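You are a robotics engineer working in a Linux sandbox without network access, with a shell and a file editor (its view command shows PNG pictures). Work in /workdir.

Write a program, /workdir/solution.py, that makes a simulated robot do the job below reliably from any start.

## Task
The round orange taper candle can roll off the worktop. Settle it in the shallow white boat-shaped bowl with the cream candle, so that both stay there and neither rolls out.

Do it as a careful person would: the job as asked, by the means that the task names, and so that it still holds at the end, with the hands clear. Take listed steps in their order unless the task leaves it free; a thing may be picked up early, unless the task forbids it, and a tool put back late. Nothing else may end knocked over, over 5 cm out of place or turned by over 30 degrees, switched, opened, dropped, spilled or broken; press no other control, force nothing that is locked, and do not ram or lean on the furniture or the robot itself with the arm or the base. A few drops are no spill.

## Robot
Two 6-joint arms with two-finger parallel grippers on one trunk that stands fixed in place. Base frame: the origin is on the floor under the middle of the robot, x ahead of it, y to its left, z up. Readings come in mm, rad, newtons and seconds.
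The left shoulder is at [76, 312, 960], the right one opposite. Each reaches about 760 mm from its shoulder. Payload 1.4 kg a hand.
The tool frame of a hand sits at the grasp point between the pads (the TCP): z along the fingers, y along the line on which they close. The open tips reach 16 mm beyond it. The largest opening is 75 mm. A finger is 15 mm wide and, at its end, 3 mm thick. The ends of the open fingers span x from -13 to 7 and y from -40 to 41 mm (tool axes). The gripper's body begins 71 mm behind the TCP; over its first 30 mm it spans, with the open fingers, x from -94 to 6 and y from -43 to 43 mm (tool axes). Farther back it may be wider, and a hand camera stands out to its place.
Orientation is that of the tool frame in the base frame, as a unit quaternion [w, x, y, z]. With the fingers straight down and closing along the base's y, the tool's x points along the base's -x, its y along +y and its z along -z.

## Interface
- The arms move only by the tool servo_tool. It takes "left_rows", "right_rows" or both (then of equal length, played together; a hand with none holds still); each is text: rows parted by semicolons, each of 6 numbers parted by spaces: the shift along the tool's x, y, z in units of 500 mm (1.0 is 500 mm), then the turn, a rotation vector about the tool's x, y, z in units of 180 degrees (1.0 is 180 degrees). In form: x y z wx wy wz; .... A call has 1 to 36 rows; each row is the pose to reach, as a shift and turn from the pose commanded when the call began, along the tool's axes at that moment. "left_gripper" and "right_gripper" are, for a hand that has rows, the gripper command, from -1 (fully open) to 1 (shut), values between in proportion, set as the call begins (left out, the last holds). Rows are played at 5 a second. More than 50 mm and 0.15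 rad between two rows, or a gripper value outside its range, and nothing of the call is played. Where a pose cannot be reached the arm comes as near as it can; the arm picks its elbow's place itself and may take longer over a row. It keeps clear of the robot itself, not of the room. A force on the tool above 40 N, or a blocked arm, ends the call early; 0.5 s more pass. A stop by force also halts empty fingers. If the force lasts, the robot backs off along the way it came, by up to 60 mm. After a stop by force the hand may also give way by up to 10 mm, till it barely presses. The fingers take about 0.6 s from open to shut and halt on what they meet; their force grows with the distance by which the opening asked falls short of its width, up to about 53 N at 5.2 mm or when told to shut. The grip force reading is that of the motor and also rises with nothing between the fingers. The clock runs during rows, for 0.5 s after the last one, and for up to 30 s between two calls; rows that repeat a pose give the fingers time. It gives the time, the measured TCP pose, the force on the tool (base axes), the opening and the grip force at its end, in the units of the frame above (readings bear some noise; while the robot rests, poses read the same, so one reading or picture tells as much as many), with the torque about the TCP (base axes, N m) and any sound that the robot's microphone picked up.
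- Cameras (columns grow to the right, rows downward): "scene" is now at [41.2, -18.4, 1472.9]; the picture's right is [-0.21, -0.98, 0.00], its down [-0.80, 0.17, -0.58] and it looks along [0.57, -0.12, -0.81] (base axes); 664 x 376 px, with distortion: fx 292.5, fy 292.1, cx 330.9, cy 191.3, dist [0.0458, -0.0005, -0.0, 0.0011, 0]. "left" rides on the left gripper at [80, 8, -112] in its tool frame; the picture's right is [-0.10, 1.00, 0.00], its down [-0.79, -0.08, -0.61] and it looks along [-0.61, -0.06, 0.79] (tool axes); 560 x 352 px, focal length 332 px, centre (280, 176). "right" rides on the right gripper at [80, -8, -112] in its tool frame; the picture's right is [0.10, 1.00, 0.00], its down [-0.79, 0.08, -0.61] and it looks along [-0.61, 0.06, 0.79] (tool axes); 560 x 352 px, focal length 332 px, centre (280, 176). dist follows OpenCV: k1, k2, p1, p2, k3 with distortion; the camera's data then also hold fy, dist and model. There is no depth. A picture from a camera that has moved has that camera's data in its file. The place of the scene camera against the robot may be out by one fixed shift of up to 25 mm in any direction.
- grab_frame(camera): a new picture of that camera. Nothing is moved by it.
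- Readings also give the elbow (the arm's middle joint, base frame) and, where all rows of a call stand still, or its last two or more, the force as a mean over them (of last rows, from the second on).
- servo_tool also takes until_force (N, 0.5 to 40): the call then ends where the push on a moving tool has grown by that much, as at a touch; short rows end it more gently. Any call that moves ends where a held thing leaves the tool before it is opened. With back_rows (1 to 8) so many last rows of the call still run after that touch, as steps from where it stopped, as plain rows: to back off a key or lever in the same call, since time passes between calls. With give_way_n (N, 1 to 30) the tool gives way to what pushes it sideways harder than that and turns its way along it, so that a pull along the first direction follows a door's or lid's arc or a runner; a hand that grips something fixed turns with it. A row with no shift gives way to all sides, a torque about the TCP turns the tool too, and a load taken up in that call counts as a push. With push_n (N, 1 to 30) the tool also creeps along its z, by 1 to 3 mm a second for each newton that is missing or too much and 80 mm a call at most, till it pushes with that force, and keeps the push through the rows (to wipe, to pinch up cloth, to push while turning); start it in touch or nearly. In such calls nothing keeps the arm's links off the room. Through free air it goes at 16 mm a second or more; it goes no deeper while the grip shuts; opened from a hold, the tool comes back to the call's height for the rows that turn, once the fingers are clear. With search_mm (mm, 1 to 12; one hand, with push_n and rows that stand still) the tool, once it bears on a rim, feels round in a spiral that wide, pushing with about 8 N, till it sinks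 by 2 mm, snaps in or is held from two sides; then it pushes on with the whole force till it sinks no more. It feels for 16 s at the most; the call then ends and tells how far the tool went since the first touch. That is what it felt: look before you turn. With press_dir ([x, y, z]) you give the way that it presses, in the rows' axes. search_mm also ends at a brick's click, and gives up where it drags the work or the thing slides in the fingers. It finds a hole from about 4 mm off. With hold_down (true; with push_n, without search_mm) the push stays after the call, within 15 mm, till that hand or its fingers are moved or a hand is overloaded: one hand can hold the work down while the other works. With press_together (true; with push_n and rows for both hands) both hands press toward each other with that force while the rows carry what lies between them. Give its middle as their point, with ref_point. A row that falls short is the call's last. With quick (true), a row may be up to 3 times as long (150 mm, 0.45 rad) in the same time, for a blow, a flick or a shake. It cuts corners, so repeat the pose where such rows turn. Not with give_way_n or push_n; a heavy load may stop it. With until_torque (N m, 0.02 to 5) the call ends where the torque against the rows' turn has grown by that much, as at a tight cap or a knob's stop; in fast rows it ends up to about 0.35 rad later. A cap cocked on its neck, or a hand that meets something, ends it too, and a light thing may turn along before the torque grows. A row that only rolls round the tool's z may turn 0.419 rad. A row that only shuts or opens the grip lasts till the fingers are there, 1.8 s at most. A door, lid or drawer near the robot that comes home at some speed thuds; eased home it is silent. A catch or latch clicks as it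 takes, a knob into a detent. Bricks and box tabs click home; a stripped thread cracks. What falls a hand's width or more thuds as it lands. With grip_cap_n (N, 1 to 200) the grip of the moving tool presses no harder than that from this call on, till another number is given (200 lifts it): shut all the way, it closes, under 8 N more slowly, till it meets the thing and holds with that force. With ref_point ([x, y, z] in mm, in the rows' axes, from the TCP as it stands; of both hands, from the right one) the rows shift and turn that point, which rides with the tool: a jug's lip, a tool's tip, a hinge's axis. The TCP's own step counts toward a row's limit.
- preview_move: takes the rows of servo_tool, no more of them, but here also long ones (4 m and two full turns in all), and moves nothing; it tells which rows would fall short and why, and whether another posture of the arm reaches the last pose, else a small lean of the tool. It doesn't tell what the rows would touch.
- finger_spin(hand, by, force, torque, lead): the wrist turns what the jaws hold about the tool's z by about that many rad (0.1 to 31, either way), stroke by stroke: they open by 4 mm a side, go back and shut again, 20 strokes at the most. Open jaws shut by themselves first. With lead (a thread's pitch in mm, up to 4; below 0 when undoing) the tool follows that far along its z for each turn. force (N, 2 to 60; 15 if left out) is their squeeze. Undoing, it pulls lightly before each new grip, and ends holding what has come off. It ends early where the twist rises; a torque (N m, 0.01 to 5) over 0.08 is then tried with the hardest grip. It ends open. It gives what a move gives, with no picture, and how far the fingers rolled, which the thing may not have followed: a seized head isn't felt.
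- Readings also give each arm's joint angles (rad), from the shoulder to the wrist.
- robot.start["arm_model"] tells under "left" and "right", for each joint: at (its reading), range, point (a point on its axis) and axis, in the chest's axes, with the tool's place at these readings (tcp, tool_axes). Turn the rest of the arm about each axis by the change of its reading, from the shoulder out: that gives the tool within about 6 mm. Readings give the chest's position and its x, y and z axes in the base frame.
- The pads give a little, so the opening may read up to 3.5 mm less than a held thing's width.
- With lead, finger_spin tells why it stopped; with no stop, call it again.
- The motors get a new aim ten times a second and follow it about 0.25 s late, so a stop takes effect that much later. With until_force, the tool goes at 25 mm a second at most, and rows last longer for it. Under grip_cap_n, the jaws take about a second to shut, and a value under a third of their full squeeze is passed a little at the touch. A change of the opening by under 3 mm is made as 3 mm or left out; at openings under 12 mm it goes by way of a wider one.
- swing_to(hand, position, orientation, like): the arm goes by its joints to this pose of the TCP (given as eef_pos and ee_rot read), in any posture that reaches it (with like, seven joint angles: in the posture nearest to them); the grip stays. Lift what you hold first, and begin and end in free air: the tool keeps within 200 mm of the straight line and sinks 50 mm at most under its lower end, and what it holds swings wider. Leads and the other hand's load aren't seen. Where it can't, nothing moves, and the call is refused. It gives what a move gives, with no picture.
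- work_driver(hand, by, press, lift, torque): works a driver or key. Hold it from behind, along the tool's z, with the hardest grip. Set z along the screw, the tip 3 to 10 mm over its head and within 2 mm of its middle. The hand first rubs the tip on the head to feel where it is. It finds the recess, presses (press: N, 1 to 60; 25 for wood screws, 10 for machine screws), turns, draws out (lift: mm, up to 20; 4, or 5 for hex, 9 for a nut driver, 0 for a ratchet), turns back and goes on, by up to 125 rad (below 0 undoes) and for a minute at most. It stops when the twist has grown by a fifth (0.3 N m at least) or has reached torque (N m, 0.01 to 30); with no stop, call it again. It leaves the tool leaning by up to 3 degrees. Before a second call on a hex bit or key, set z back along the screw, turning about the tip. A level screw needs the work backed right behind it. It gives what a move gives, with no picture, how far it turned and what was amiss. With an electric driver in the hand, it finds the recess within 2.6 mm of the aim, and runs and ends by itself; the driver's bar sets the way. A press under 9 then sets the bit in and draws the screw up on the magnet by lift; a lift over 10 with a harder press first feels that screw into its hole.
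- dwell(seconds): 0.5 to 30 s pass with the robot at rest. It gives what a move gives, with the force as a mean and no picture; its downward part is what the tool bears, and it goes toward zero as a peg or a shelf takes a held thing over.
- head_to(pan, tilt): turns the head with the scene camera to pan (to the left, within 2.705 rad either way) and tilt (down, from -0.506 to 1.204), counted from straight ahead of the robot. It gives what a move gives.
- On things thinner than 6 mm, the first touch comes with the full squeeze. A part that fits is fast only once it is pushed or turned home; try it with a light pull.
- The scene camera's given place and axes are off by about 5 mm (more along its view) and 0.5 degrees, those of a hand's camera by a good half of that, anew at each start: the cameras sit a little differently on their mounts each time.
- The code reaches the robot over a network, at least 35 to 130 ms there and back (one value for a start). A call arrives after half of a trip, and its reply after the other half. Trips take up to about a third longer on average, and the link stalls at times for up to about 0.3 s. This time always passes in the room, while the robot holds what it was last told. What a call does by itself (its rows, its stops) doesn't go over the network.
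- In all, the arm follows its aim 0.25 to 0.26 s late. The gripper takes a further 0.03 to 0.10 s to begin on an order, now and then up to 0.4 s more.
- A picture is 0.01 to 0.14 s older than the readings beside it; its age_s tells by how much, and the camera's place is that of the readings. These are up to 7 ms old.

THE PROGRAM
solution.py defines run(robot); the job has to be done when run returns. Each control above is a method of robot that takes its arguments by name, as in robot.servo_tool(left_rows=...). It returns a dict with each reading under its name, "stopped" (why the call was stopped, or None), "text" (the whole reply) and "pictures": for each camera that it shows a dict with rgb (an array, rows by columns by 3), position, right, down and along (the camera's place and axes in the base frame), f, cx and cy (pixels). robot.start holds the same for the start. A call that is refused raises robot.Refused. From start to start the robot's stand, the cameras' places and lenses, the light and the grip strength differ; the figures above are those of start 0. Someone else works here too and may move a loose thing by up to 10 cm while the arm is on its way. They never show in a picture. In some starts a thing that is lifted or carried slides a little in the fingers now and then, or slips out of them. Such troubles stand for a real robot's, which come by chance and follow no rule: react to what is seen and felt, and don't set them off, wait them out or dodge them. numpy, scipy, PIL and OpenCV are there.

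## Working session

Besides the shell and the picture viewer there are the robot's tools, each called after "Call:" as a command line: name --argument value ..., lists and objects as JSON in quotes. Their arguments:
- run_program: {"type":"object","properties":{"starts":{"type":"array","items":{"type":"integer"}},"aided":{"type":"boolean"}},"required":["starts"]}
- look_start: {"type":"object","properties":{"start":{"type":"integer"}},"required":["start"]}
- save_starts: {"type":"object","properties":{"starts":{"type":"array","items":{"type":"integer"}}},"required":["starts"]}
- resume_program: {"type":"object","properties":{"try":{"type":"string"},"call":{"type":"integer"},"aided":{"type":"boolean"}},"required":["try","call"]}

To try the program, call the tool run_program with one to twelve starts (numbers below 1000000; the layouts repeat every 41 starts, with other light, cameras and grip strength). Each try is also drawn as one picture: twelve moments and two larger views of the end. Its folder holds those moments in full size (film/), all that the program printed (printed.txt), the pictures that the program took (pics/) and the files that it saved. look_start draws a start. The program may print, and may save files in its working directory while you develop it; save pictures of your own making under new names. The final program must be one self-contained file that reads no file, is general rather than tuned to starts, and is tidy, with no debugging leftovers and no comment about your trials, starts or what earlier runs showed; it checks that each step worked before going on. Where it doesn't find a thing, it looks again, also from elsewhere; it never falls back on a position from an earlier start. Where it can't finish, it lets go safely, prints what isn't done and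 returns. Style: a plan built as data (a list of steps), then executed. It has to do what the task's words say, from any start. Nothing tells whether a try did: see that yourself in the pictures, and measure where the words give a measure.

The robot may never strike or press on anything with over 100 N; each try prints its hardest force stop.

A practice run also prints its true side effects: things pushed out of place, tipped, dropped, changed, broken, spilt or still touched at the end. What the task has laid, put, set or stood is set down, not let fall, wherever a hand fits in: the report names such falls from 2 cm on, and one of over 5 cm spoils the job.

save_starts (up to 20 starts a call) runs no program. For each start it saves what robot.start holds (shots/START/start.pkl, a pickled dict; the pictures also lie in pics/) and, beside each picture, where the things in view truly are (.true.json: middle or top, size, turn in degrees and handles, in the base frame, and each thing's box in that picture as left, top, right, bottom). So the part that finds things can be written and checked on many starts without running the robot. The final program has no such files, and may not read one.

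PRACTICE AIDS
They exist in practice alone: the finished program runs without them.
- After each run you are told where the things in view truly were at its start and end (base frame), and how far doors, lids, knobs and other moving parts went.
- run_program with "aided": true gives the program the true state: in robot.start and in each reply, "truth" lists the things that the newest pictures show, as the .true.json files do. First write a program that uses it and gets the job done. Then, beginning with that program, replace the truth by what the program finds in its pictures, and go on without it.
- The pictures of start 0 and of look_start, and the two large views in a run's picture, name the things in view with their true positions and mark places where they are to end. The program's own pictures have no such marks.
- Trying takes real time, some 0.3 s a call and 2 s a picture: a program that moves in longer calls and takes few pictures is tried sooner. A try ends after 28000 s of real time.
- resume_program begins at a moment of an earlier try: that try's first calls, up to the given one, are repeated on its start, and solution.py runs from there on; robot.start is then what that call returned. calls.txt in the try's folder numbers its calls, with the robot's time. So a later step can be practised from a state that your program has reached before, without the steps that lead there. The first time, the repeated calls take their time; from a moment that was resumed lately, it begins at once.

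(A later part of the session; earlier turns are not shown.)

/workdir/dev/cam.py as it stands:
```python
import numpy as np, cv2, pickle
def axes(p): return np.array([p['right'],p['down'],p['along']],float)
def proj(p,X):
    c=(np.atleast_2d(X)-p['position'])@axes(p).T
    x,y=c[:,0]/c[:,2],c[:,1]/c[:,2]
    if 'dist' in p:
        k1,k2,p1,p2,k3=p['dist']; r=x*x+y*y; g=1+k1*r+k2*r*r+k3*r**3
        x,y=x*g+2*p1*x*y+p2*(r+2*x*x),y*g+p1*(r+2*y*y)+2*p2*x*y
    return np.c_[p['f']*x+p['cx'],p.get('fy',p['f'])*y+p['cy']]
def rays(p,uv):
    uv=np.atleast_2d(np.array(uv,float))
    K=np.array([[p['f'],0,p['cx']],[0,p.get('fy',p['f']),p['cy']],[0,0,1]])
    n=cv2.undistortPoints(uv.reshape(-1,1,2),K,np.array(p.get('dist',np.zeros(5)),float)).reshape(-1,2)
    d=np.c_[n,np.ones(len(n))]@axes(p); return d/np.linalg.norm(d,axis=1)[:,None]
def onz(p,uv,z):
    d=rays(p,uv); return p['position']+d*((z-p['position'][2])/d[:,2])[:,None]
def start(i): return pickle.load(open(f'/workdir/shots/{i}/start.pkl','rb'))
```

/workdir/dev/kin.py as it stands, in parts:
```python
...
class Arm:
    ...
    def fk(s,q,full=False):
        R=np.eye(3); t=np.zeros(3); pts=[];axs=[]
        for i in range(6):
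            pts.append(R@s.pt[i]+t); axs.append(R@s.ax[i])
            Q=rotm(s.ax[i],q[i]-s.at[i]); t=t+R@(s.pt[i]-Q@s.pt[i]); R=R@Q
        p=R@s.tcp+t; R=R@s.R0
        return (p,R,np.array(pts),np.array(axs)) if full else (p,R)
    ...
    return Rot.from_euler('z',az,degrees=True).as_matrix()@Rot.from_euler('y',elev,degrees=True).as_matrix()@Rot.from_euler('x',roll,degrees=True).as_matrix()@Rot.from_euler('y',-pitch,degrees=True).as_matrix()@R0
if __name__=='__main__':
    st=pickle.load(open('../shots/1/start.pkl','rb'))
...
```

View /workdir/pics/z2.png

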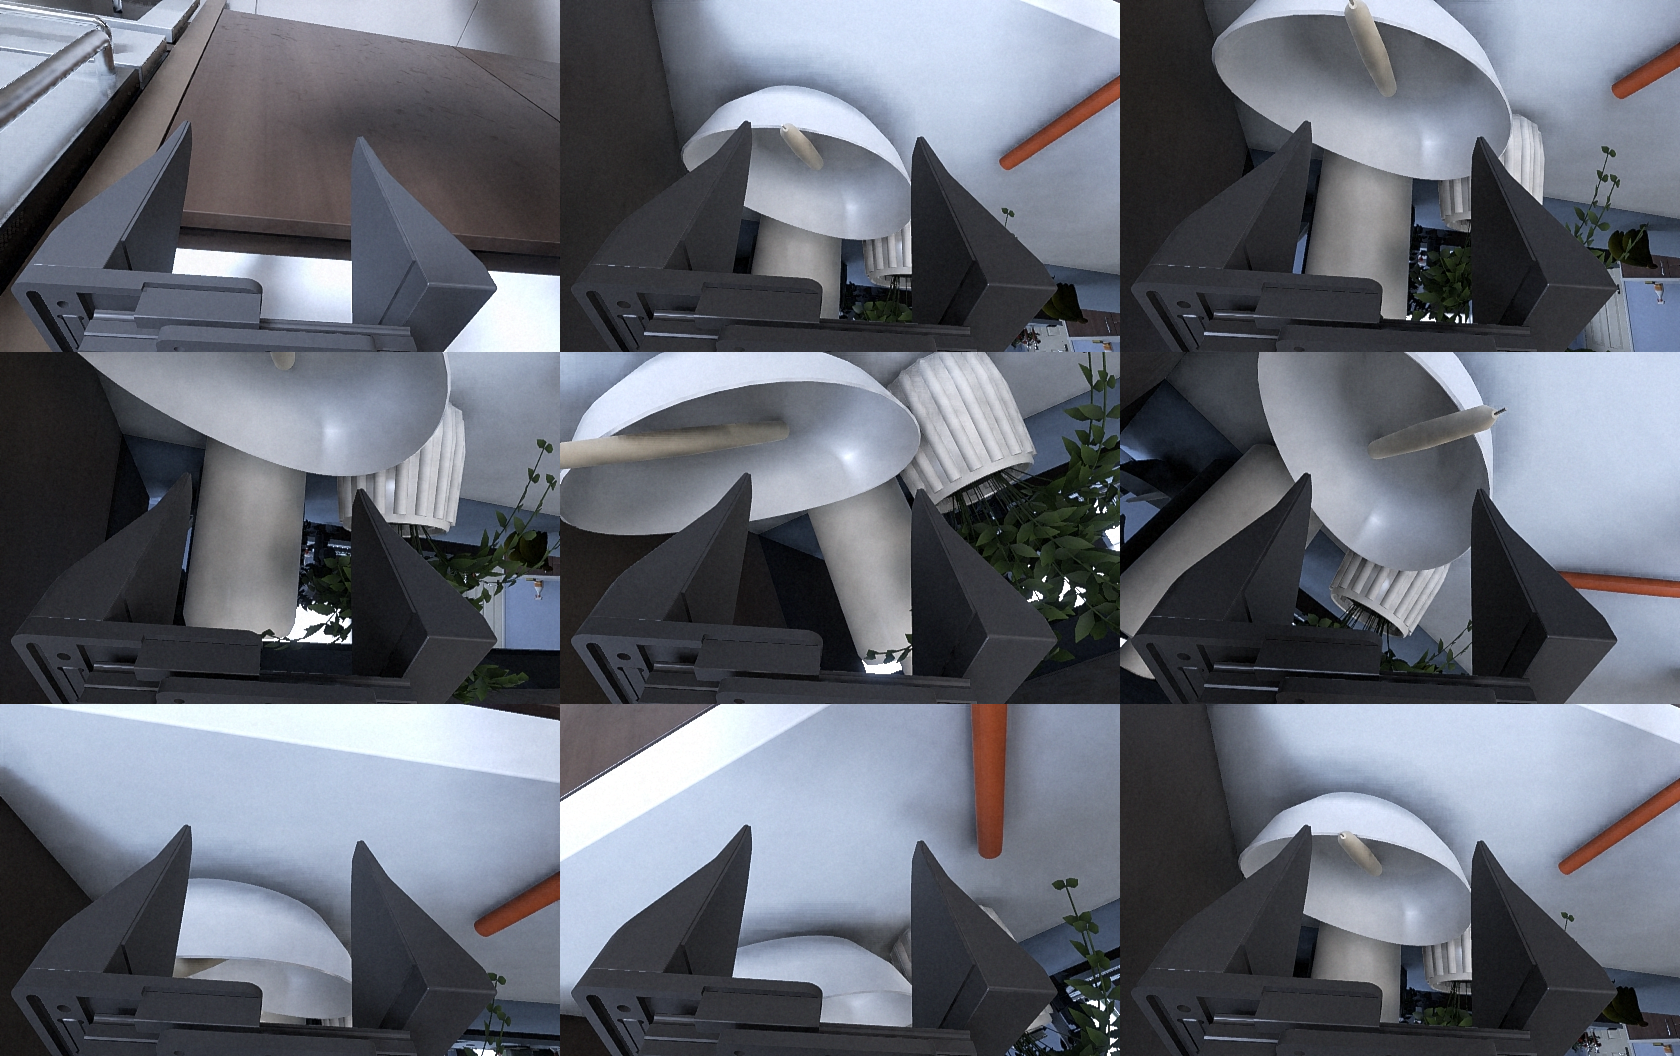

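View /workdir/runs/003_start1/film.png

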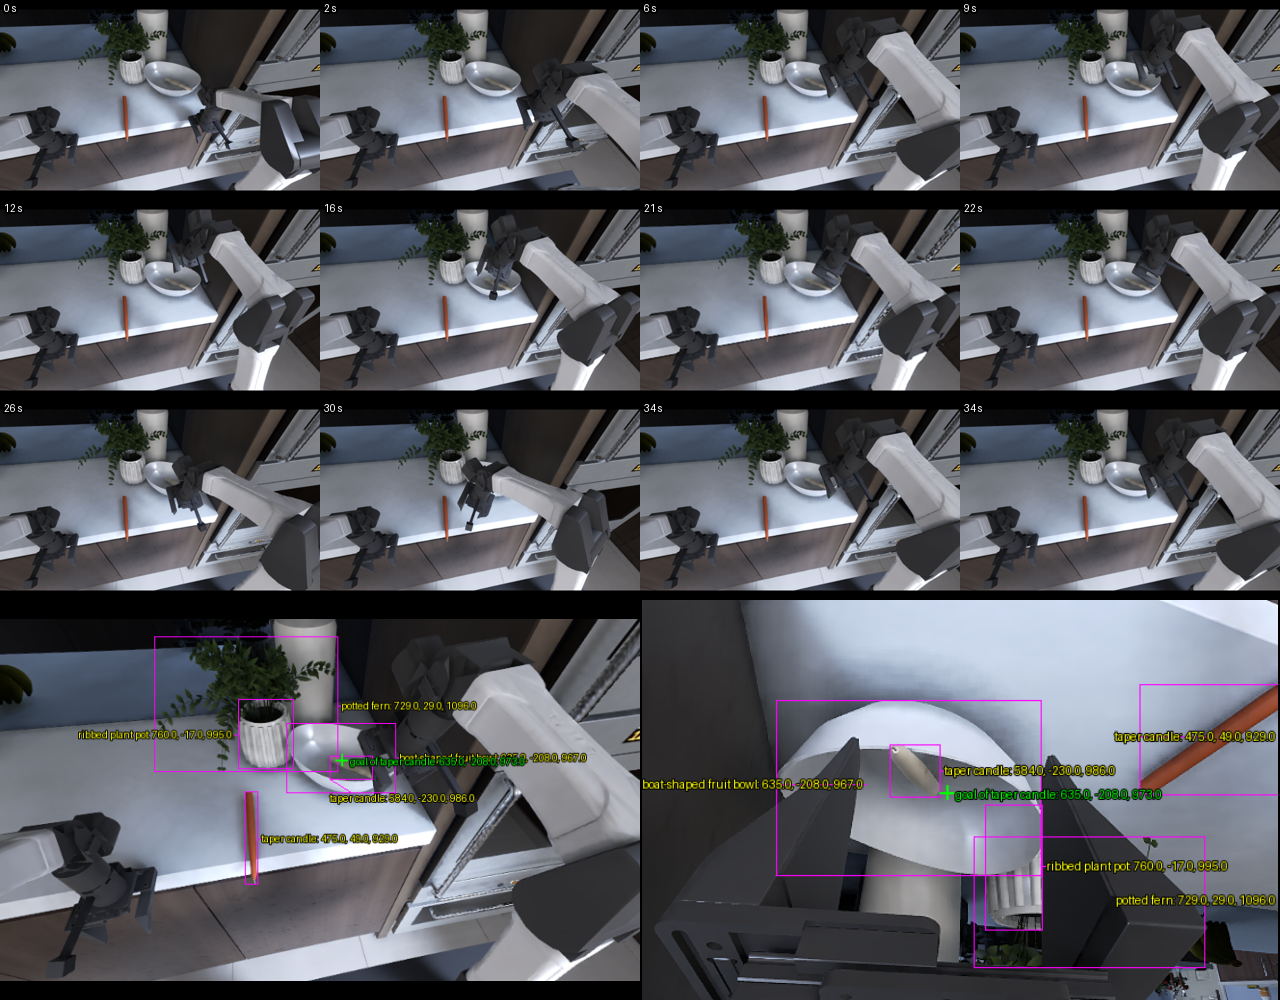

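```bash
cd /workdir/dev; cat > ov.py <<'E'
from cam import *
import json,glob
from PIL import Image
def load(run,name):
    p=json.load(open(f'{run}/pics/{name}.json')); 
    for k in ('position','right','down','along','dist'):
        if k in p: p[k]=np.array(p[k],float)
    p['rgb']=np.array(Image.open(f'{run}/pics/{name}.png').convert('RGB')); return p
def draw(p,curves,s=2,crop=None):
    im=cv2.resize(p['rgb'],None,fx=s,fy=s,interpolation=cv2.INTER_CUBIC)
    for uv,col in curves:
        for u,v in uv:
            if abs(u)<1e4 and abs(v)<1e4: cv2.circle(im,(int((u+.5)*s),int((v+.5)*s)),1,col,-1)
    if crop is not None: x,y,w,h=[int(c*s) for c in crop]; x=max(x,0);y=max(y,0); im=im[y:y+h,x:x+w]
    return im
def sheet(ims,n,path):
    h=max(i.shape[0] for i in ims); w=max(i.shape[1] for i in ims)
    W=np.zeros((h*((len(ims)+n-1)//n),w*n,3),np.uint8)
    for j,i in enumerate(ims): W[j//n*h:j//n*h+i.shape[0],j%n*w:j%n*w+i.shape[1]]=i
    Image.fromarray(W).save(path)
E
python3 - <<E
from ov import *
t=np.linspace(0,2*np.pi,100); a=np.radians(52)
L=np.c_[156*np.cos(t),109*np.sin(t)]@np.array([[np.cos(a),np.sin(a)],[-np.sin(a),np.cos(a)]])
ims=[]
run='../runs/003_start1'
for n in ['005','009','017','022']:
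    p=load(run,n+'_right'); X=np.c_[L+[635,-208],np.full(100,1013)]
    ims.append(draw(p,[(proj(p,X),(255,0,0))],1.5))
sheet(ims,2,'../pics/z.png')
ims=[]
for i in (0,3,7,8,12,17,20,27):
    p=start(i)['pictures']['scene']; c=json.load(open(f'../shots/{i}/pics/000_scene.true.json'))['things'][1]
    X=np.c_[L+c['centre'][:2],np.full(100,1013)]; b=c['box']
    ims.append(draw(p,[(proj(p,X),(255,0,0))],3,(b[0]-8,b[1]-10,145,100)))
sheet(ims,4,'../pics/z2.png')
E
```

```text
(no output)
```

View /workdir/pics/z.png

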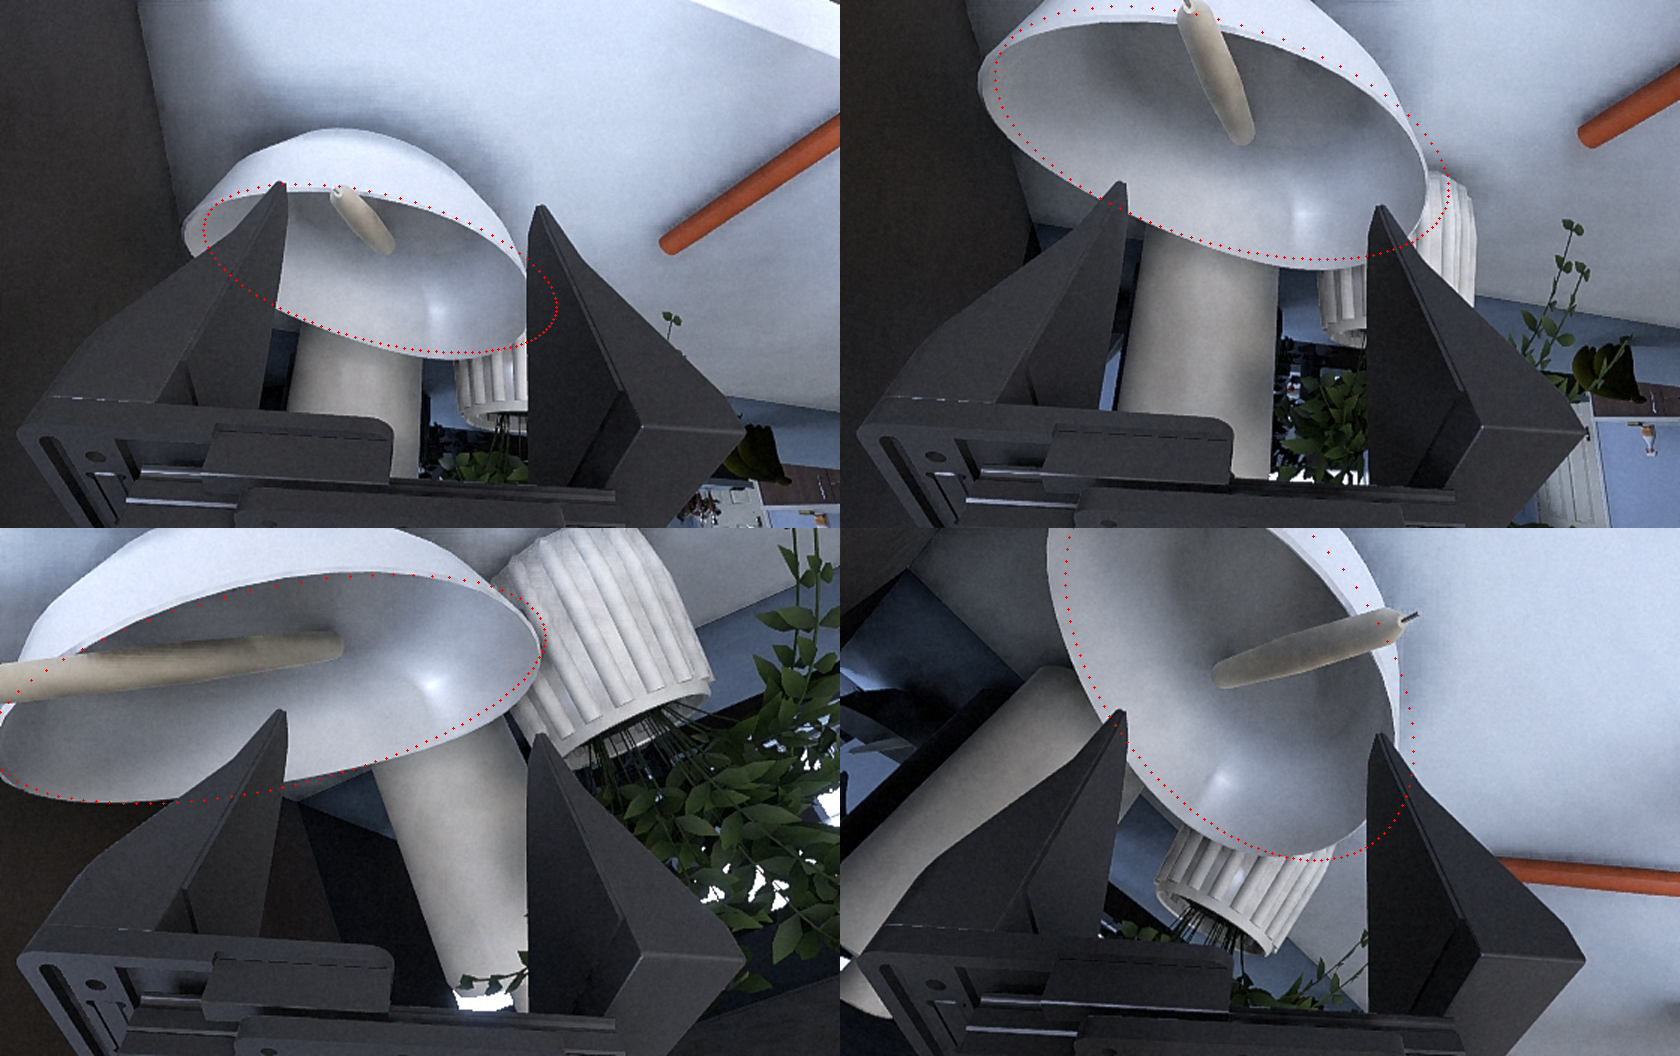

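View /workdir/pics/z2.png

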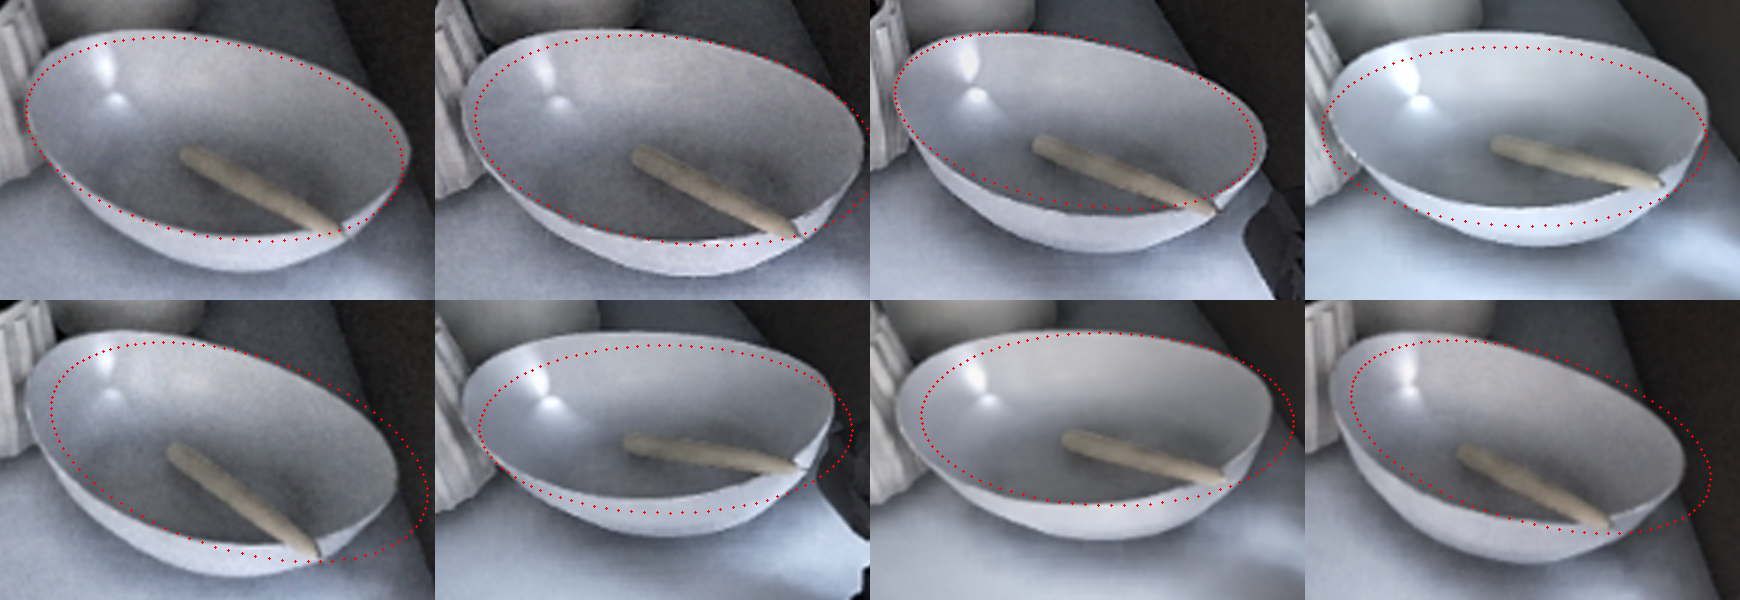

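```bash
cd /workdir/dev; cat > fitshape.py <<'E'
from ov import *
from scipy.spatial.transform import Rotation as Rot
from scipy.optimize import least_squares
from scipy.ndimage import map_coordinates, gaussian_filter
import pickle
np.set_printoptions(precision=2,suppress=True,linewidth=150)
YAW=np.radians(52); RZ=Rot.from_euler('z',YAW).as_matrix()
T=np.linspace(0,2*np.pi,120,endpoint=False)
def rim(sh,t=T):
    a,b,k,h,dz,yaw,e=sh
    g=1+k*np.sin(2*t)**2
    return Rot.from_euler('z',YAW+yaw/57.3).apply(np.c_[a*np.cos(t)*g,b*np.sin(t)*g*(1+e*np.cos(t)),h-dz*np.sin(t)**2])
def moved(p,x):
    q=dict(p); R=Rot.from_rotvec(np.radians(x[3:6])).as_matrix()
    q['position']=p['position']+x[:3]
    for k in ('right','down','along'): q[k]=R@p[k]
    return q
def edges(p,uv,nr,reach,gray):
    s=np.arange(-reach,reach+.1,.5)
    P=uv[:,None]+s[None,:,None]*nr[:,None]
    v=map_coordinates(gray,[P[...,1],P[...,0]],order=1,mode='nearest')
    g=np.abs(np.gradient(v,axis=1))*2
    w=np.minimum(g,.08)*np.exp(-(s/reach)**2*1.0)+.05*g
    k=np.argmax(w,1); k=np.clip(k,1,len(s)-2); i=np.arange(len(uv))
    for _ in range(3):
        k=np.clip(k+(g[i,k+1]>g[i,k])*1-(g[i,k-1]>g[i,k])*1,1,len(s)-2)
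    d=(g[i,k-1]-g[i,k+1])/(2*(g[i,k-1]-2*g[i,k]+g[i,k+1])-1e-9)
    ok=(g[i,k]>.015)&(uv[:,0]>3)&(uv[:,1]>3)&(uv[:,0]<gray.shape[1]-4)&(uv[:,1]<gray.shape[0]-4)
    return uv+(s[k]+.5*np.clip(d,-.5,.5))[:,None]*nr,ok
def normals(uv):
    t=np.roll(uv,-1,0)-np.roll(uv,1,0); t/=np.linalg.norm(t,axis=1)[:,None]; return np.c_[t[:,1],-t[:,0]]
FM=np.zeros((352,560),np.uint8)
cv2.fillPoly(FM,[np.array([(0,352),(5,280),(90,205),(185,115),(197,120),(190,262),(268,272),(268,312),(346,316),(350,135),(364,130),(410,200),(502,285),(450,352)])],1)
if __name__=='__main__':
    V=[]
    for n in ['005','009','013','017','022','034']:
        V.append((load('../runs/003_start1',n+'_right'),np.array([635,-208,920.]),'h'))
    for i in range(0,40):
        p=start(i)['pictures']['scene']; c=json.load(open(f'../shots/{i}/pics/000_scene.true.json'))['things'][1]['centre']
        if p['f']>280: V.append((p,np.array([c[0],c[1],920.]),'s'))
    sh=np.array([156,109,0,93,0,0,0.]); X=np.zeros((len(V),6))
    G=[gaussian_filter(np.log(v[0]['rgb'].astype(float).mean(2)+10),.8) for v in V]
    for j,(p,c,k) in enumerate(V):
        gy,gx=np.gradient(G[j]); best=(0,)
        uv=proj(p,rim(sh)+c); nr=normals(uv)
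        for du in range(-24,25):
            for dv in range(-16,17):
                q=uv+[du,dv]; ok=(q[:,0]>0)&(q[:,1]>0)&(q[:,0]<559)&(q[:,1]<351); q=np.clip(q.round().astype(int),0,[559,351])
                if k=='h': ok&=FM[q[:,1],q[:,0]]==0
                s=(np.minimum(np.abs(gx[q[:,1],q[:,0]]*nr[:,0]+gy[q[:,1],q[:,0]]*nr[:,1]),.04)*ok).sum()
                if s>best[0]: best=(s,du,dv)
        r=least_squares(lambda x:np.r_[(proj(moved(p,x),rim(sh)+c)-uv-best[1:]).ravel(),x[:3]/(8 if k=='h' else 20),x[3:]/(3 if k=='h' else .5)],np.zeros(6)); X[j]=r.x
    for it,reach in enumerate([6,5,4,3,3,2.5,2,2]):
        D=[]
        for j,(p,c,k) in enumerate(V):
            uv=proj(moved(p,X[j]),rim(sh)+c); nr=normals(uv); e,ok=edges(p,uv,nr,reach*(1 if k=='h' else .7),G[j])
            if k=='h':
                q=np.clip(uv.round().astype(int),0,[559,351]); ok&=FM[q[:,1],q[:,0]]==0
            D.append((e,nr,ok))
        def res(z):
            s=z[:7]; out=[[(s[3]-93)*5,(s[0]-155)*1]]
            for j,(p,c,k) in enumerate(V):
                x=z[7+6*j:13+6*j]; e,nr,ok=D[j]
                r=((proj(moved(p,x),rim(s)+c)-e)*nr).sum(1)[ok]
                out+=[np.arcsinh(r/.5),x[:3]/(6 if k=='h' else 14),x[3:]/(2.5 if k=='h' else .4)]
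            return np.concatenate(out)
        r=least_squares(res,np.r_[sh,X.ravel()],max_nfev=6); sh=r.x[:7]; X=r.x[7:].reshape(-1,6); print(sh,r.cost)
    print(X); pickle.dump((V,sh,X),open('shape.pkl','wb'))
    sheet([draw(V[j][0],[(proj(moved(V[j][0],X[j]),rim(sh)+V[j][1]),(255,0,0))],1.4) for j in (0,1,3,4)],2,'../pics/z.png')
E
python3 fitshape.py
```

```text
[155.63 109.96   0.01  93.04  10.81   0.37   0.02] 1290.0533688977428
[155.9  110.2    0.01  93.05  11.97   0.91   0.02] 1036.5757850835216
[155.85 110.29   0.01  93.06  12.16   0.91   0.02] 938.3648531006078
[155.79 110.28   0.01  93.06  12.25   0.97   0.02] 861.3186914947221
[155.86 110.34   0.01  93.06  12.4    0.88   0.02] 866.989030761667
[155.75 110.24   0.01  93.06  12.47   0.83   0.02] 819.095437827883
[155.75 110.28   0.01  93.06  12.65   0.79   0.02] 753.3582008652286
[155.72 110.28   0.01  93.05  12.87   0.79   0.02] 746.9055532109564
[[ -6.26  -1.29  -0.03   0.34   0.84   2.15]
 [ -5.01  -3.14  -2.04  -0.34   0.78   2.35]
 [ 19.19  -4.55  -3.87   0.33   2.79  -0.69]
 [ -4.82   1.18  -1.88  -1.32   1.15   1.78]
 [  0.5   -8.25  -6.48   0.1    0.73   3.85]
 [ -6.18   1.26  -0.09   0.29   0.91   1.95]
 [  0.5    4.96 -15.7   -0.11  -0.08  -0.08]
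 [  3.22 -11.08  -7.08  -0.12   0.34   0.03]
 [ -6.89  -9.13  -2.51   0.25   0.44   0.01]
 [-11.21   8.07  -7.63  -0.22   0.1    0.13]
 [ 15.13  -0.97 -14.7    0.16   0.06  -0.05]
 [-16.77   8.37  -5.8    0.29   0.36   0.06]
 [-14.36 -17.12  -9.21  -0.06  -0.07  -0.22]
 [-16.27  -5.64 -10.52   0.11   0.41  -0.02]
 [ 12.74   8.79 -14.09  -0.    -0.35  -0.05]
 [ -9.57 -14.74 -13.09   0.47  -0.13  -0.34]
 [-14.01  -3.57 -14.49  -0.06   0.13  -0.14]
 [  4.56 -10.45 -10.36   0.6    0.24  -0.19]
 [ 12.48 -11.48 -14.87   0.21  -0.14  -0.22]
 [  0.14  -3.86  -6.29  -0.14   0.06  -0.  ]
 [-13.32 -15.58  -2.69   0.1    0.13  -0.19]
 [-10.78  -9.24 -11.16  -0.38   0.27   0.04]
 [-10.9   14.54 -10.03  -0.15   0.03   0.16]
 [-10.28 -11.79  -9.07   0.17  -0.5   -0.36]]
```

View /workdir/pics/z.png

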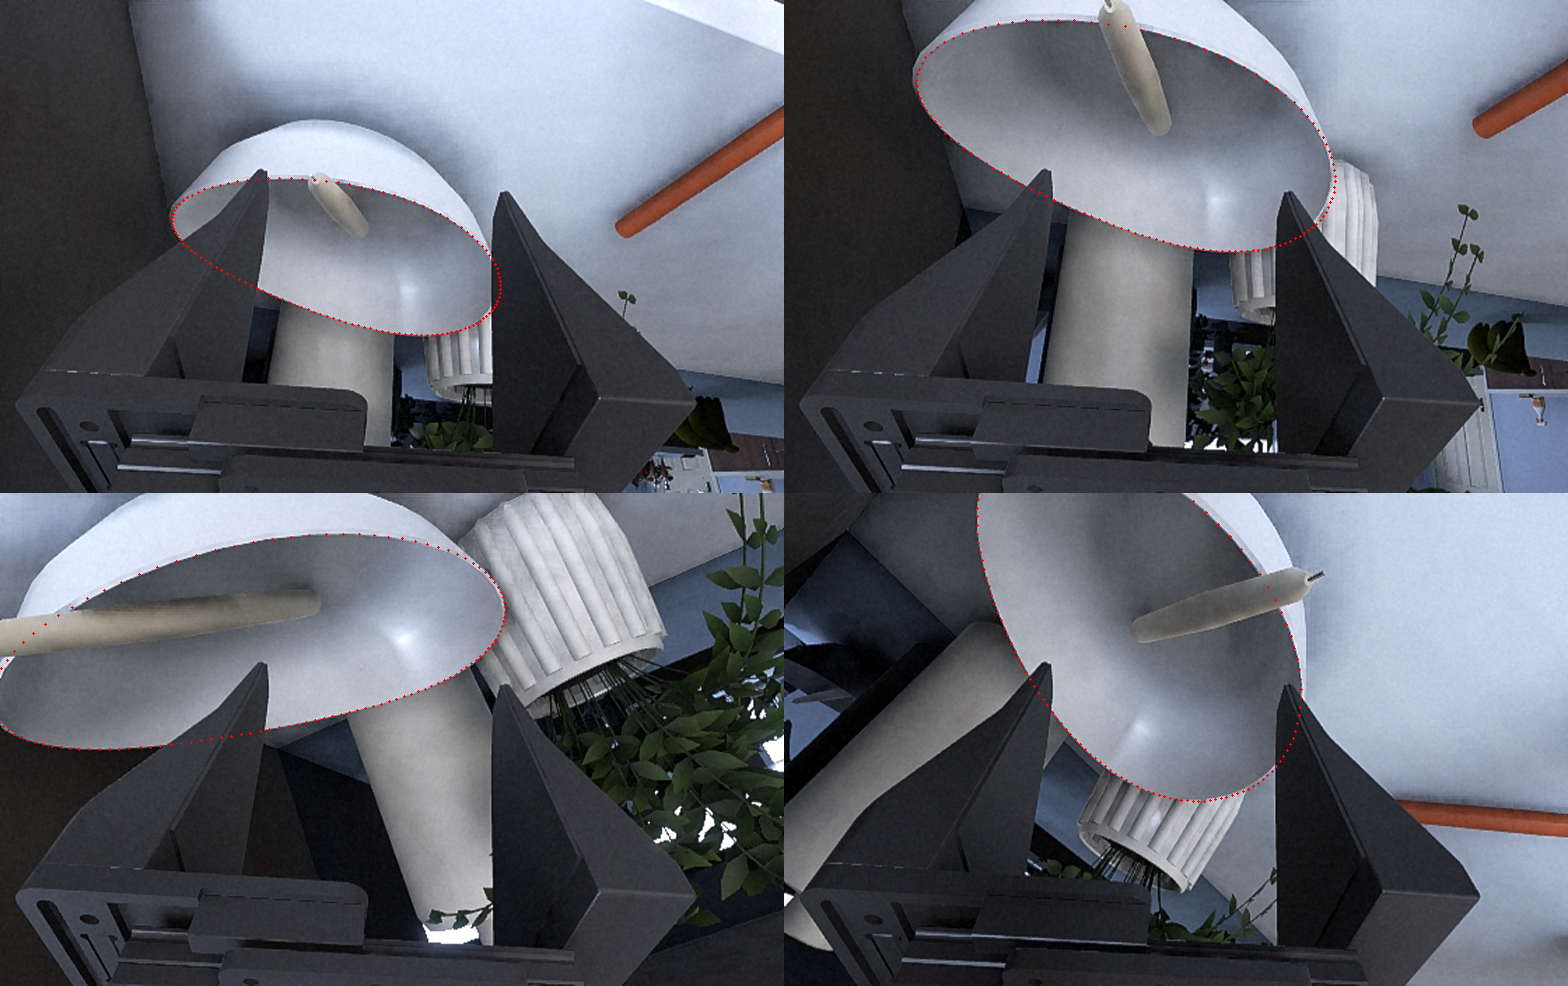

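```bash
cd /workdir/dev; cat > fitbody.py <<'E'
from fitshape import *
V,sh,X=pickle.load(open('shape.pkl','rb'))
S=np.array([0,.08,.2,.4,.6,.8,1.])
def body(z,t=np.linspace(0,2*np.pi,90,endpoint=False)):
    ra=np.r_[z[:6],1]; rb=np.r_[z[6:12],1]; R=rim(sh,t)@RZ
    return np.concatenate([R*[a,b,s] for a,b,s in zip(ra,rb,S)])@RZ.T
def support(p,P,nr):
    return (proj(p,P)@nr.T).max(0)
z0=np.r_[np.sqrt(1-(1-S[:6])**2*.92),np.sqrt(1-(1-S[:6])**2*.92)]*np.tile(.85+.15*S[:6],2); z=z0.copy()
G=[gaussian_filter((v[0]['rgb'].astype(float).mean(2)/128),.7) for v in V]
use=[0,1,3,4,5]+list(range(6,len(V)))
def outline(j,z):
    p=moved(V[j][0],X[j]); P=body(z)+V[j][1]; uv=proj(p,P)
    h=cv2.convexHull(uv.astype(np.float32),returnPoints=False)[:,0]
    pts=[];nr=[]
    for a,b in zip(h,np.roll(h,-1)):
        if P[a,2]>920+72 and P[b,2]>920+72: continue
        d=uv[b]-uv[a]; L=np.linalg.norm(d); n=np.array([d[1],-d[0]])/L
        if n@(uv[a]-uv.mean(0))<0: n=-n
        for f in np.arange(.5,L,2)/L: pts.append(uv[a]+f*d); nr.append(n)
    return p,np.array(pts),np.array(nr)
for reach in (12,8,6,4,3,2):
    D=[]
    for j in use:
        p,uv,nr=outline(j,z); e,ok=edges(p,uv,nr,reach if j<6 else max(1.5,reach/4),G[j]); D.append((p,V[j][1],e[ok],nr[ok]))
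    def res(z):
        B=body(z)
        return np.concatenate([np.arcsinh((support(p,B+c,nr)-(e*nr).sum(1))/.5) for p,c,e,nr in D]+[(z-z0)*8,np.diff(z[:6]-z[6:])*30])
    z=least_squares(res,z).x; print(z[:6]*sh[0],z[6:]*sh[1])
pickle.dump(z,open('body.pkl','wb'))
sheet([draw(V[j][0],[(outline(j,z)[1][::2],(255,0,0))],1.4,(0,0,560,220)) for j in (0,1,3,4)],2,'../pics/z.png')
# cream candle ends, by hand, in the pictures whose pose the rim has fixed
obs={0:((362,232),(317,175)),1:((1160-784,130),(1110-784,3)),3:((320,604-493),None),4:((1134-784,632-493),(1308-784,580-493))}
for k in (0,1):
    A=np.zeros((3,3));b=np.zeros(3)
    for j,o in obs.items():
        if o[k] is None: continue
        p=moved(V[j][0],X[j]); d=rays(p,np.array(o[k])/1.4-.5)[0]; M=np.eye(3)-np.outer(d,d); A+=M; b+=M@p['position']
    P=np.linalg.solve(A,b); print(P,(P-[635,-208,920])@RZ)
E
python3 fitbody.py
```

```text
[ 33.63  59.22  83.7  121.55 136.26 150.88] [ 29.21  47.5   65.19  92.44  99.65 104.92]
[ 34.07  59.66  84.15 127.23 133.83 151.07] [ 28.9   47.19  64.87  95.74  96.68 105.18]
[ 36.14  61.8   86.42 132.29 133.15 144.7 ] [ 27.43  45.68  63.26  95.98  97.16 105.88]
[ 36.86  62.55  87.23 134.16 132.7  141.33] [ 26.92  45.15  62.69  96.01  97.49 106.23]
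[ 37.21  62.91  87.62 134.96 132.19 138.53] [ 26.67  44.89  62.41  95.95  97.85 106.46]
[ 37.41  63.12  87.84 135.37 132.21 138.44] [ 26.53  44.74  62.25  95.92  97.83 106.55]
[ 707.15 -192.42  921.65] [ 56.7  -47.26   1.65]
[ 479.79 -265.04 1023.44] [-140.51   87.19  103.44]
```

View /workdir/pics/z.png

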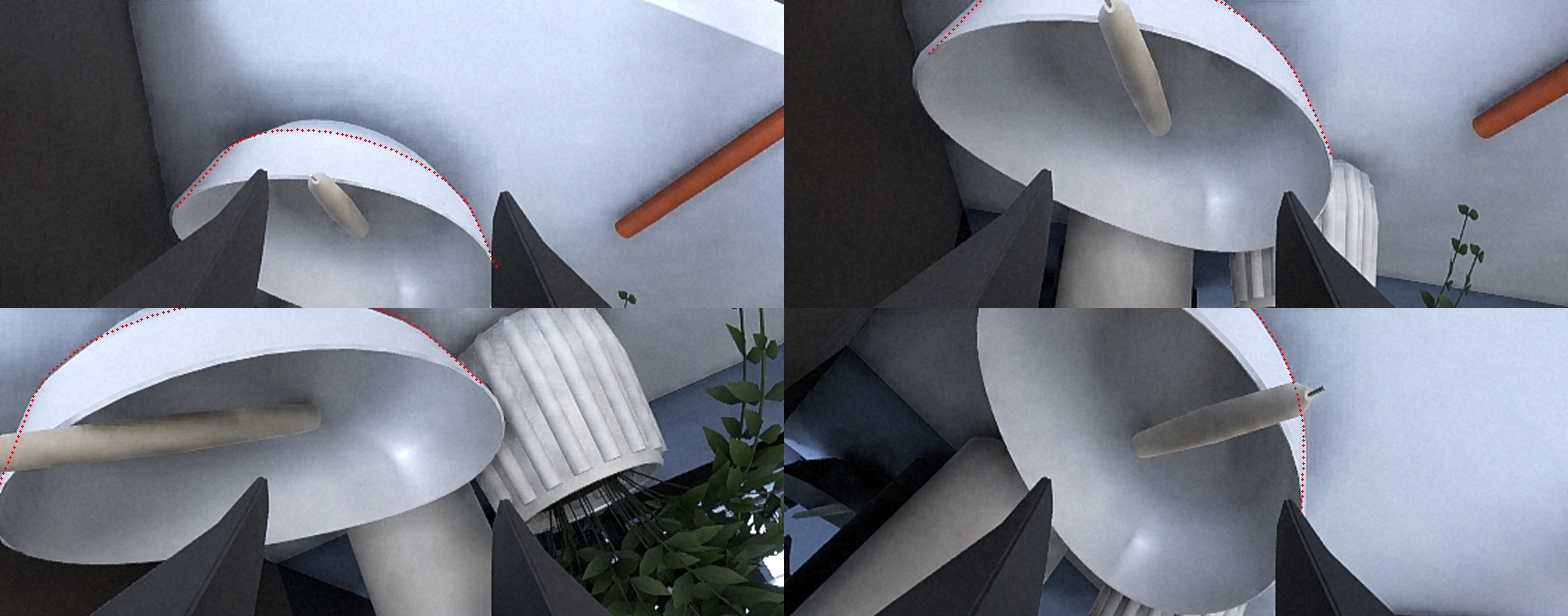

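```bash
cd /workdir/dev; python3 - <<E
import pickle
L=pickle.load(open('../runs/003_start1/log.pkl','rb'))
r=L[3]; print(r.keys()); print(r.get('truth'))
for c,p in r['pictures'].items(): print(c,{a:(b.shape if a=='rgb' else b) for a,b in p.items()})
E
ls ../runs/003_start1/film; head -20 ../runs/003_start1/calls.txt | cut -c1-200; cat ../shots/0/pics/000_right.true.json
```

```text
dict_keys(['stopped', 'text', 'taken', 'truth', 'pictures'])
[{'name': 'taper candle', 'centre': [475.0, 49.0, 929.0], 'size': [20.0, 20.0, 240.0], 'yaw': -90.0, 'tilt': 92, 'foot_top_z': [912.0, 946.0]}, {'name': 'boat-shaped fruit bowl', 'centre': [635.0, -208.0, 967.0], 'size': [312.0, 218.0, 93.0], 'yaw': -128.0, 'tilt': 0, 'foot_top_z': [920.0, 1013.0]}, {'name': 'taper candle', 'centre': [584.0, -230.0, 986.0], 'size': [20.0, 20.0, 240.0], 'yaw': -85.0, 'tilt': 66, 'foot_top_z': [924.0, 1048.0]}, {'name': 'potted fern', 'centre': [729.0, 29.0, 1096.0], 'size': [459.0, 192.0, 332.0], 'yaw': -90.0, 'tilt': 0, 'foot_top_z': [930.0, 1262.0]}, {'name': 'ribbed plant pot', 'centre': [760.0, -17.0, 995.0], 'size': [154.0, 150.0, 150.0], 'yaw': -90.0, 'tilt': 0, 'foot_top_z': [920.0, 1070.0]}]
right {'position': array([ 355.9, -270. , 1154.2]), 'right': array([-0.2536,  0.9657, -0.0565]), 'down': array([0.276 , 0.1283, 0.9525]), 'along': array([ 0.9271,  0.2259, -0.299 ]), 'f': 332.0, 'cx': 280.0, 'cy': 176.0, 'age_s': 0.04, 'rgb': (352, 560, 3)}
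00_0s.png
01_2s.png
02_6s.png
03_9s.png
04_12s.png
05_16s.png
06_21s.png
07_22s.png
08_26s.png
09_30s.png
10_34s.png
11_34s.png
1 2.2 s servo_tool
2 2.2 s grab_frame
3 4.4 s servo_tool
4 5.6 s servo_tool
5 5.6 s grab_frame
6 5.7 s grab_frame
7 7.5 s servo_tool
8 8.7 s servo_tool
9 8.7 s grab_frame
10 8.8 s grab_frame
11 10.4 s servo_tool
12 11.6 s servo_tool
13 11.6 s grab_frame
14 11.7 s grab_frame
15 14.4 s servo_tool
16 15.6 s servo_tool
17 15.7 s grab_frame
18 15.7 s grab_frame
19 20.3 s servo_tool
20 21.5 s servo_tool
{"time_s": 0.0, "things": [{"name": "taper candle", "centre": [425.0, 149.0, 929.0], "size": [20.0, 20.0, 240.0], "yaw": -90.0, "tilt": 92, "foot_top_z": [912.0, 946.0], "box": [533, 107, 560, 136]}, {"name": "boat-shaped fruit bowl", "centre": [585.0, -108.0, 967.0], "size": [312.0, 218.0, 93.0], "yaw": -128.0, "tilt": 0, "foot_top_z": [920.0, 1013.0], "box": [257, 130, 459, 230]}, {"name": "taper candle", "centre": [534.0, -130.0, 986.0], "size": [20.0, 20.0, 240.0], "yaw": -85.0, "tilt": 66, "foot_top_z": [924.0, 1048.0], "box": [346, 191, 357, 212]}]}
```

```bash
cd /workdir/dev; cat > views.py <<'E'
from kin import *
from cam import *
st=start(0); rng=np.random.default_rng(1)
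B=np.array([585,-108,975.])
hand=np.array([[x,y,z] for x,y,z in [(0,40,16),(0,-40,16),(6,65,-58),(6,-65,-58),(-94,65,-60),(-94,-65,-60),(-94,65,-100),(-94,-65,-100),(100,0,-100),(100,0,-130),(-120,0,-170),(-90,0,-260)]])
def free(p,R):
    P=p+hand@R.T
    if np.any((P[:,0]>325)&(P[:,2]<975)): return False
    if np.any((np.hypot(P[:,0]-560,P[:,1]+120)<200)&(P[:,2]<1085)): return False
    if np.any((P[:,0]>280)&(P[:,1]<-255)): return False
    if np.any((P[:,0]>535)&(P[:,1]>-70)) or np.any(P[:,0]>640): return False
    return P[:,0].min()>150
out={}
for side,sy in (('right',-1),('left',1)):
    A=Arm(st,side); al=np.array([-.61,-.06*sy,.79]); dn=np.array([-.79,-.08*sy,-.61]); ri=np.array([-.1*sy,1,0]); cp=np.array([80,8*sy,-112])
    C=[]
    for _ in range(400000):
        q=rng.uniform([-.4,-.4,.4,0,.7,-1.9],[1.2,1.0,2.2,1.48,2.4,1.9])
        p,R=A.fk(q)
        if not free(p,R) or (side=='left' and p[1]<60) or (side=='right' and p[1]>120): continue
        d=R.T@(B-p)-cp
        if d@al<200 or d@al>520: continue
        u,v=332*d@ri/(d@al),332*d@dn/(d@al)
        if abs(u)<130 and -120<v<-55: C.append((q,p,R,p+R@cp))
        if len(C)>300: break
    print(side,len(C))
    cam=np.array([c[3] for c in C]); k=[int(np.argmax(cam[:,2]))]
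    for _ in range(21 if side=='right' else 9):
        k.append(int(np.argmax(np.min(np.linalg.norm(cam[:,None]-cam[k][None],axis=2),1))))
    rest=k[1:]; o=[k[0]]
    while rest:
        j=min(rest,key=lambda j:np.abs(C[j][0]-C[o[-1]][0])@[3,3,3,1,1,1]); rest.remove(j); o.append(j)
    out[side]=[np.round(C[j][0],3).tolist() for j in o]
    for a,b in zip(o,o[1:]):
        ok=all(free(*A.fk(C[a][0]*(1-f)+C[b][0]*f)) for f in np.linspace(0,1,20))
        print(C[b][3].round(),C[b][1].round(),C[b][0].round(1),ok)
pickle.dump(out,open('views.pkl','wb'))
E
time python3 views.py
```

```text
right 301
[ 314. -229. 1323.] [ 385. -162. 1227.] [ 0.8  0.1  1.   1.4  2.2 -1.2] True
[ 423. -213. 1320.] [ 468. -131. 1218.] [ 0.6  0.2  1.   1.1  1.9 -1.7] True
[ 408.  -91. 1273.] [ 457.  -58. 1149.] [ 0.9  0.3  1.3  1.   2.3 -1.8] True
[ 271. -167. 1254.] [ 353. -115. 1156.] [ 1.   0.2  1.2  1.4  2.4 -0.8] True
[ 216. -141. 1156.] [ 337.  -94. 1109.] [1.  0.1 1.4 1.3 2.4 0. ] True
[ 197.   55. 1147.] [ 327.   16. 1123.] [1.  0.1 1.3 1.1 2.2 1.5] True
[ 253.   48. 1226.] [ 369.   -7. 1175.] [0.9 0.  1.3 1.  2.1 1.8] True
[ 194.  -59. 1283.] [ 309. -102. 1221.] [ 0.7 -0.2  1.2  1.4  1.8  1.6] True
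[ 290.  -45. 1350.] [ 397. -101. 1284.] [ 0.5 -0.   1.   1.2  1.8  1.9] True
[ 3.930e+02 -1.000e+00  1.249e+03] [ 488.  -65. 1173.] [0.5 0.3 1.  1.1 1.8 1.8] True
[ 331.   90. 1193.] [ 445.   22. 1155.] [0.8 0.5 0.7 1.3 2.2 1.7] True
[ 259.  134. 1146.] [ 386.   82. 1131.] [1.  0.6 0.6 1.4 2.4 1.6] True
[ 368. -102. 1187.] [ 492.  -96. 1127.] [0.3 0.6 0.5 1.4 1.4 0.8] False
[ 399. -223. 1168.] [ 504. -153. 1112.] [ 0.4  0.6  0.7  1.3  1.7 -0.4] True
[ 506. -224. 1240.] [ 531. -140. 1133.] [ 0.5  0.6  0.5  1.5  1.7 -1.5] False
[ 311. -170. 1173.] [ 435. -119. 1141.] [0.3 0.2 1.2 1.1 1.3 0.4] False
[ 272.  -48. 1203.] [ 403.  -78. 1172.] [ 0.5 -0.3  1.8  0.5  1.7  1.4] True
[ 238.   17. 1068.] [ 366.  -33. 1063.] [ 0.9 -0.2  2.1  0.4  2.3  1.4] False
[ 193.  -87. 1025.] [ 329.  -62. 1020.] [ 1.  -0.1  2.   0.6  2.2  0.6] True
[ 188. -223. 1092.] [ 306. -161. 1061.] [ 0.8 -0.4  2.   0.9  2.1 -0.1] True
[ 259. -271. 1202.] [ 377. -204. 1179.] [ 0.7 -0.3  1.7  0.7  2.2 -0.7] True
left 301
[ 483.  158. 1244.] [ 485.   60. 1147.] [ 0.6  0.4  0.9  1.2  1.6 -1.7] True
[ 493.  310. 1231.] [ 491.  180. 1187.] [ 0.1  0.3  0.8  1.3  0.9 -1.7] True
[ 283.  282. 1163.] [ 396.  209. 1137.] [-0.   0.   1.3  1.2  1.  -0.1] True
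[ 363.  150. 1139.] [ 474.   70. 1123.] [ 0.5  0.3  1.1  0.9  1.6 -0.1] True
[ 228.   80. 1266.] [ 341.   62. 1190.] [ 0.4 -0.3  1.7  0.8  1.2  1.6] True
[ 334.  229. 1009.] [ 369.   96. 1014.] [ 0.4 -0.2  2.1  0.4  0.9 -0.7] True
[ 358.  396. 1039.] [ 433.  283. 1064.] [-0.2 -0.3  2.2  0.2  0.8 -0.9] True
[ 484.  288. 1033.] [ 487.  150. 1034.] [ 0.1  0.   2.   0.2  0.7 -1.3] True
[ 191.  110. 1042.] [ 324.   75. 1047.] [ 0.8 -0.4  2.1  0.5  2.   0.5] True
real	0m29.987s
user	0m29.966s
sys	0m0.087s
```

```bash
cd /workdir/dev; cat > mkexp.py <<'E'
import pickle
V=pickle.load(open('views.pkl','rb'))
src=open('kin.py').read().split("if __name__")[0]
src+=f'''
V={V!r}
def run(robot):
    st={{'r':robot.start}}; log=[]
    arms={{s:Arm(robot.start,s) for s in V}}
    def pose(s):
        r=st['r']; w,x,y,z=r[s+'_ee_rot']; return np.array(r[s+'_eef_pos']),Rot.from_quat([x,y,z,w]).as_matrix()
    def joints(s): return np.array(st['r'][s+'_joint angles'])[[0,1,3,4,5,6]]
    def goq(s,q,**kw):
        q0=joints(s); p0,R0=pose(s); A=arms[s]; q=np.array(q)
        n=int(min(33,max(2,np.ceil((np.abs(q-q0)@[3,3,3,1.2,1,1])/0.2))))
        rows=[]
        for k in list(range(1,n+1))+[n,n]:
            p,R=A.fk(q0+(q-q0)*k/n); p=p+[0,0,0]
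            rows.append(np.r_[R0.T@(p-p0)/500,Rot.from_matrix(R0.T@R).as_rotvec()/np.pi])
        st['r']=r=robot.servo_tool(**{{s+'_rows':'; '.join(' '.join('%.5f'%v for v in row) for row in rows)}},**kw)
        print(s,np.round(joints(s)-q,2),r['stopped'],np.round(A.fk(joints(s))[0]-pose(s)[0],1))
    def snap(cam):
        r=robot.grab_frame(camera=cam); log.append((cam,r['pictures'][cam],{{k:v for k,v in st['r'].items() if k!='pictures'}}))
    home={{s:joints(s) for s in V}}
    safe={{'right':[.45,0,1.25,1.1,1.6,0],'left':[0,-.2,1.5,1.1,1.5,0]}}
    for s in V:
        goq(s,safe[s])
        for j,q in enumerate(V[s]):
            if s=='right' and j in (13,16,18): goq(s,safe[s])
            goq(s,q); snap(s)
        goq(s,safe[s])
        if s=='right':
            goq(s,[.3,-.1,1.2,1.4,1.6,0])
            for g in (-1,-.5,0,.5,1):
                st['r']=robot.servo_tool(right_rows='0 0 0 0 0 0;'*5+'0 0 0 0 0 0',right_gripper=g); print(g,st['r']['right_finger_gap'],st['r']['right_finger_force']); snap(s)
            goq(s,home[s])
    pickle.dump(log,open('log.pkl','wb'))
'''
open('../solution.py','w').write(src)
E
python3 mkexp.py
```

```text
(no output)
```

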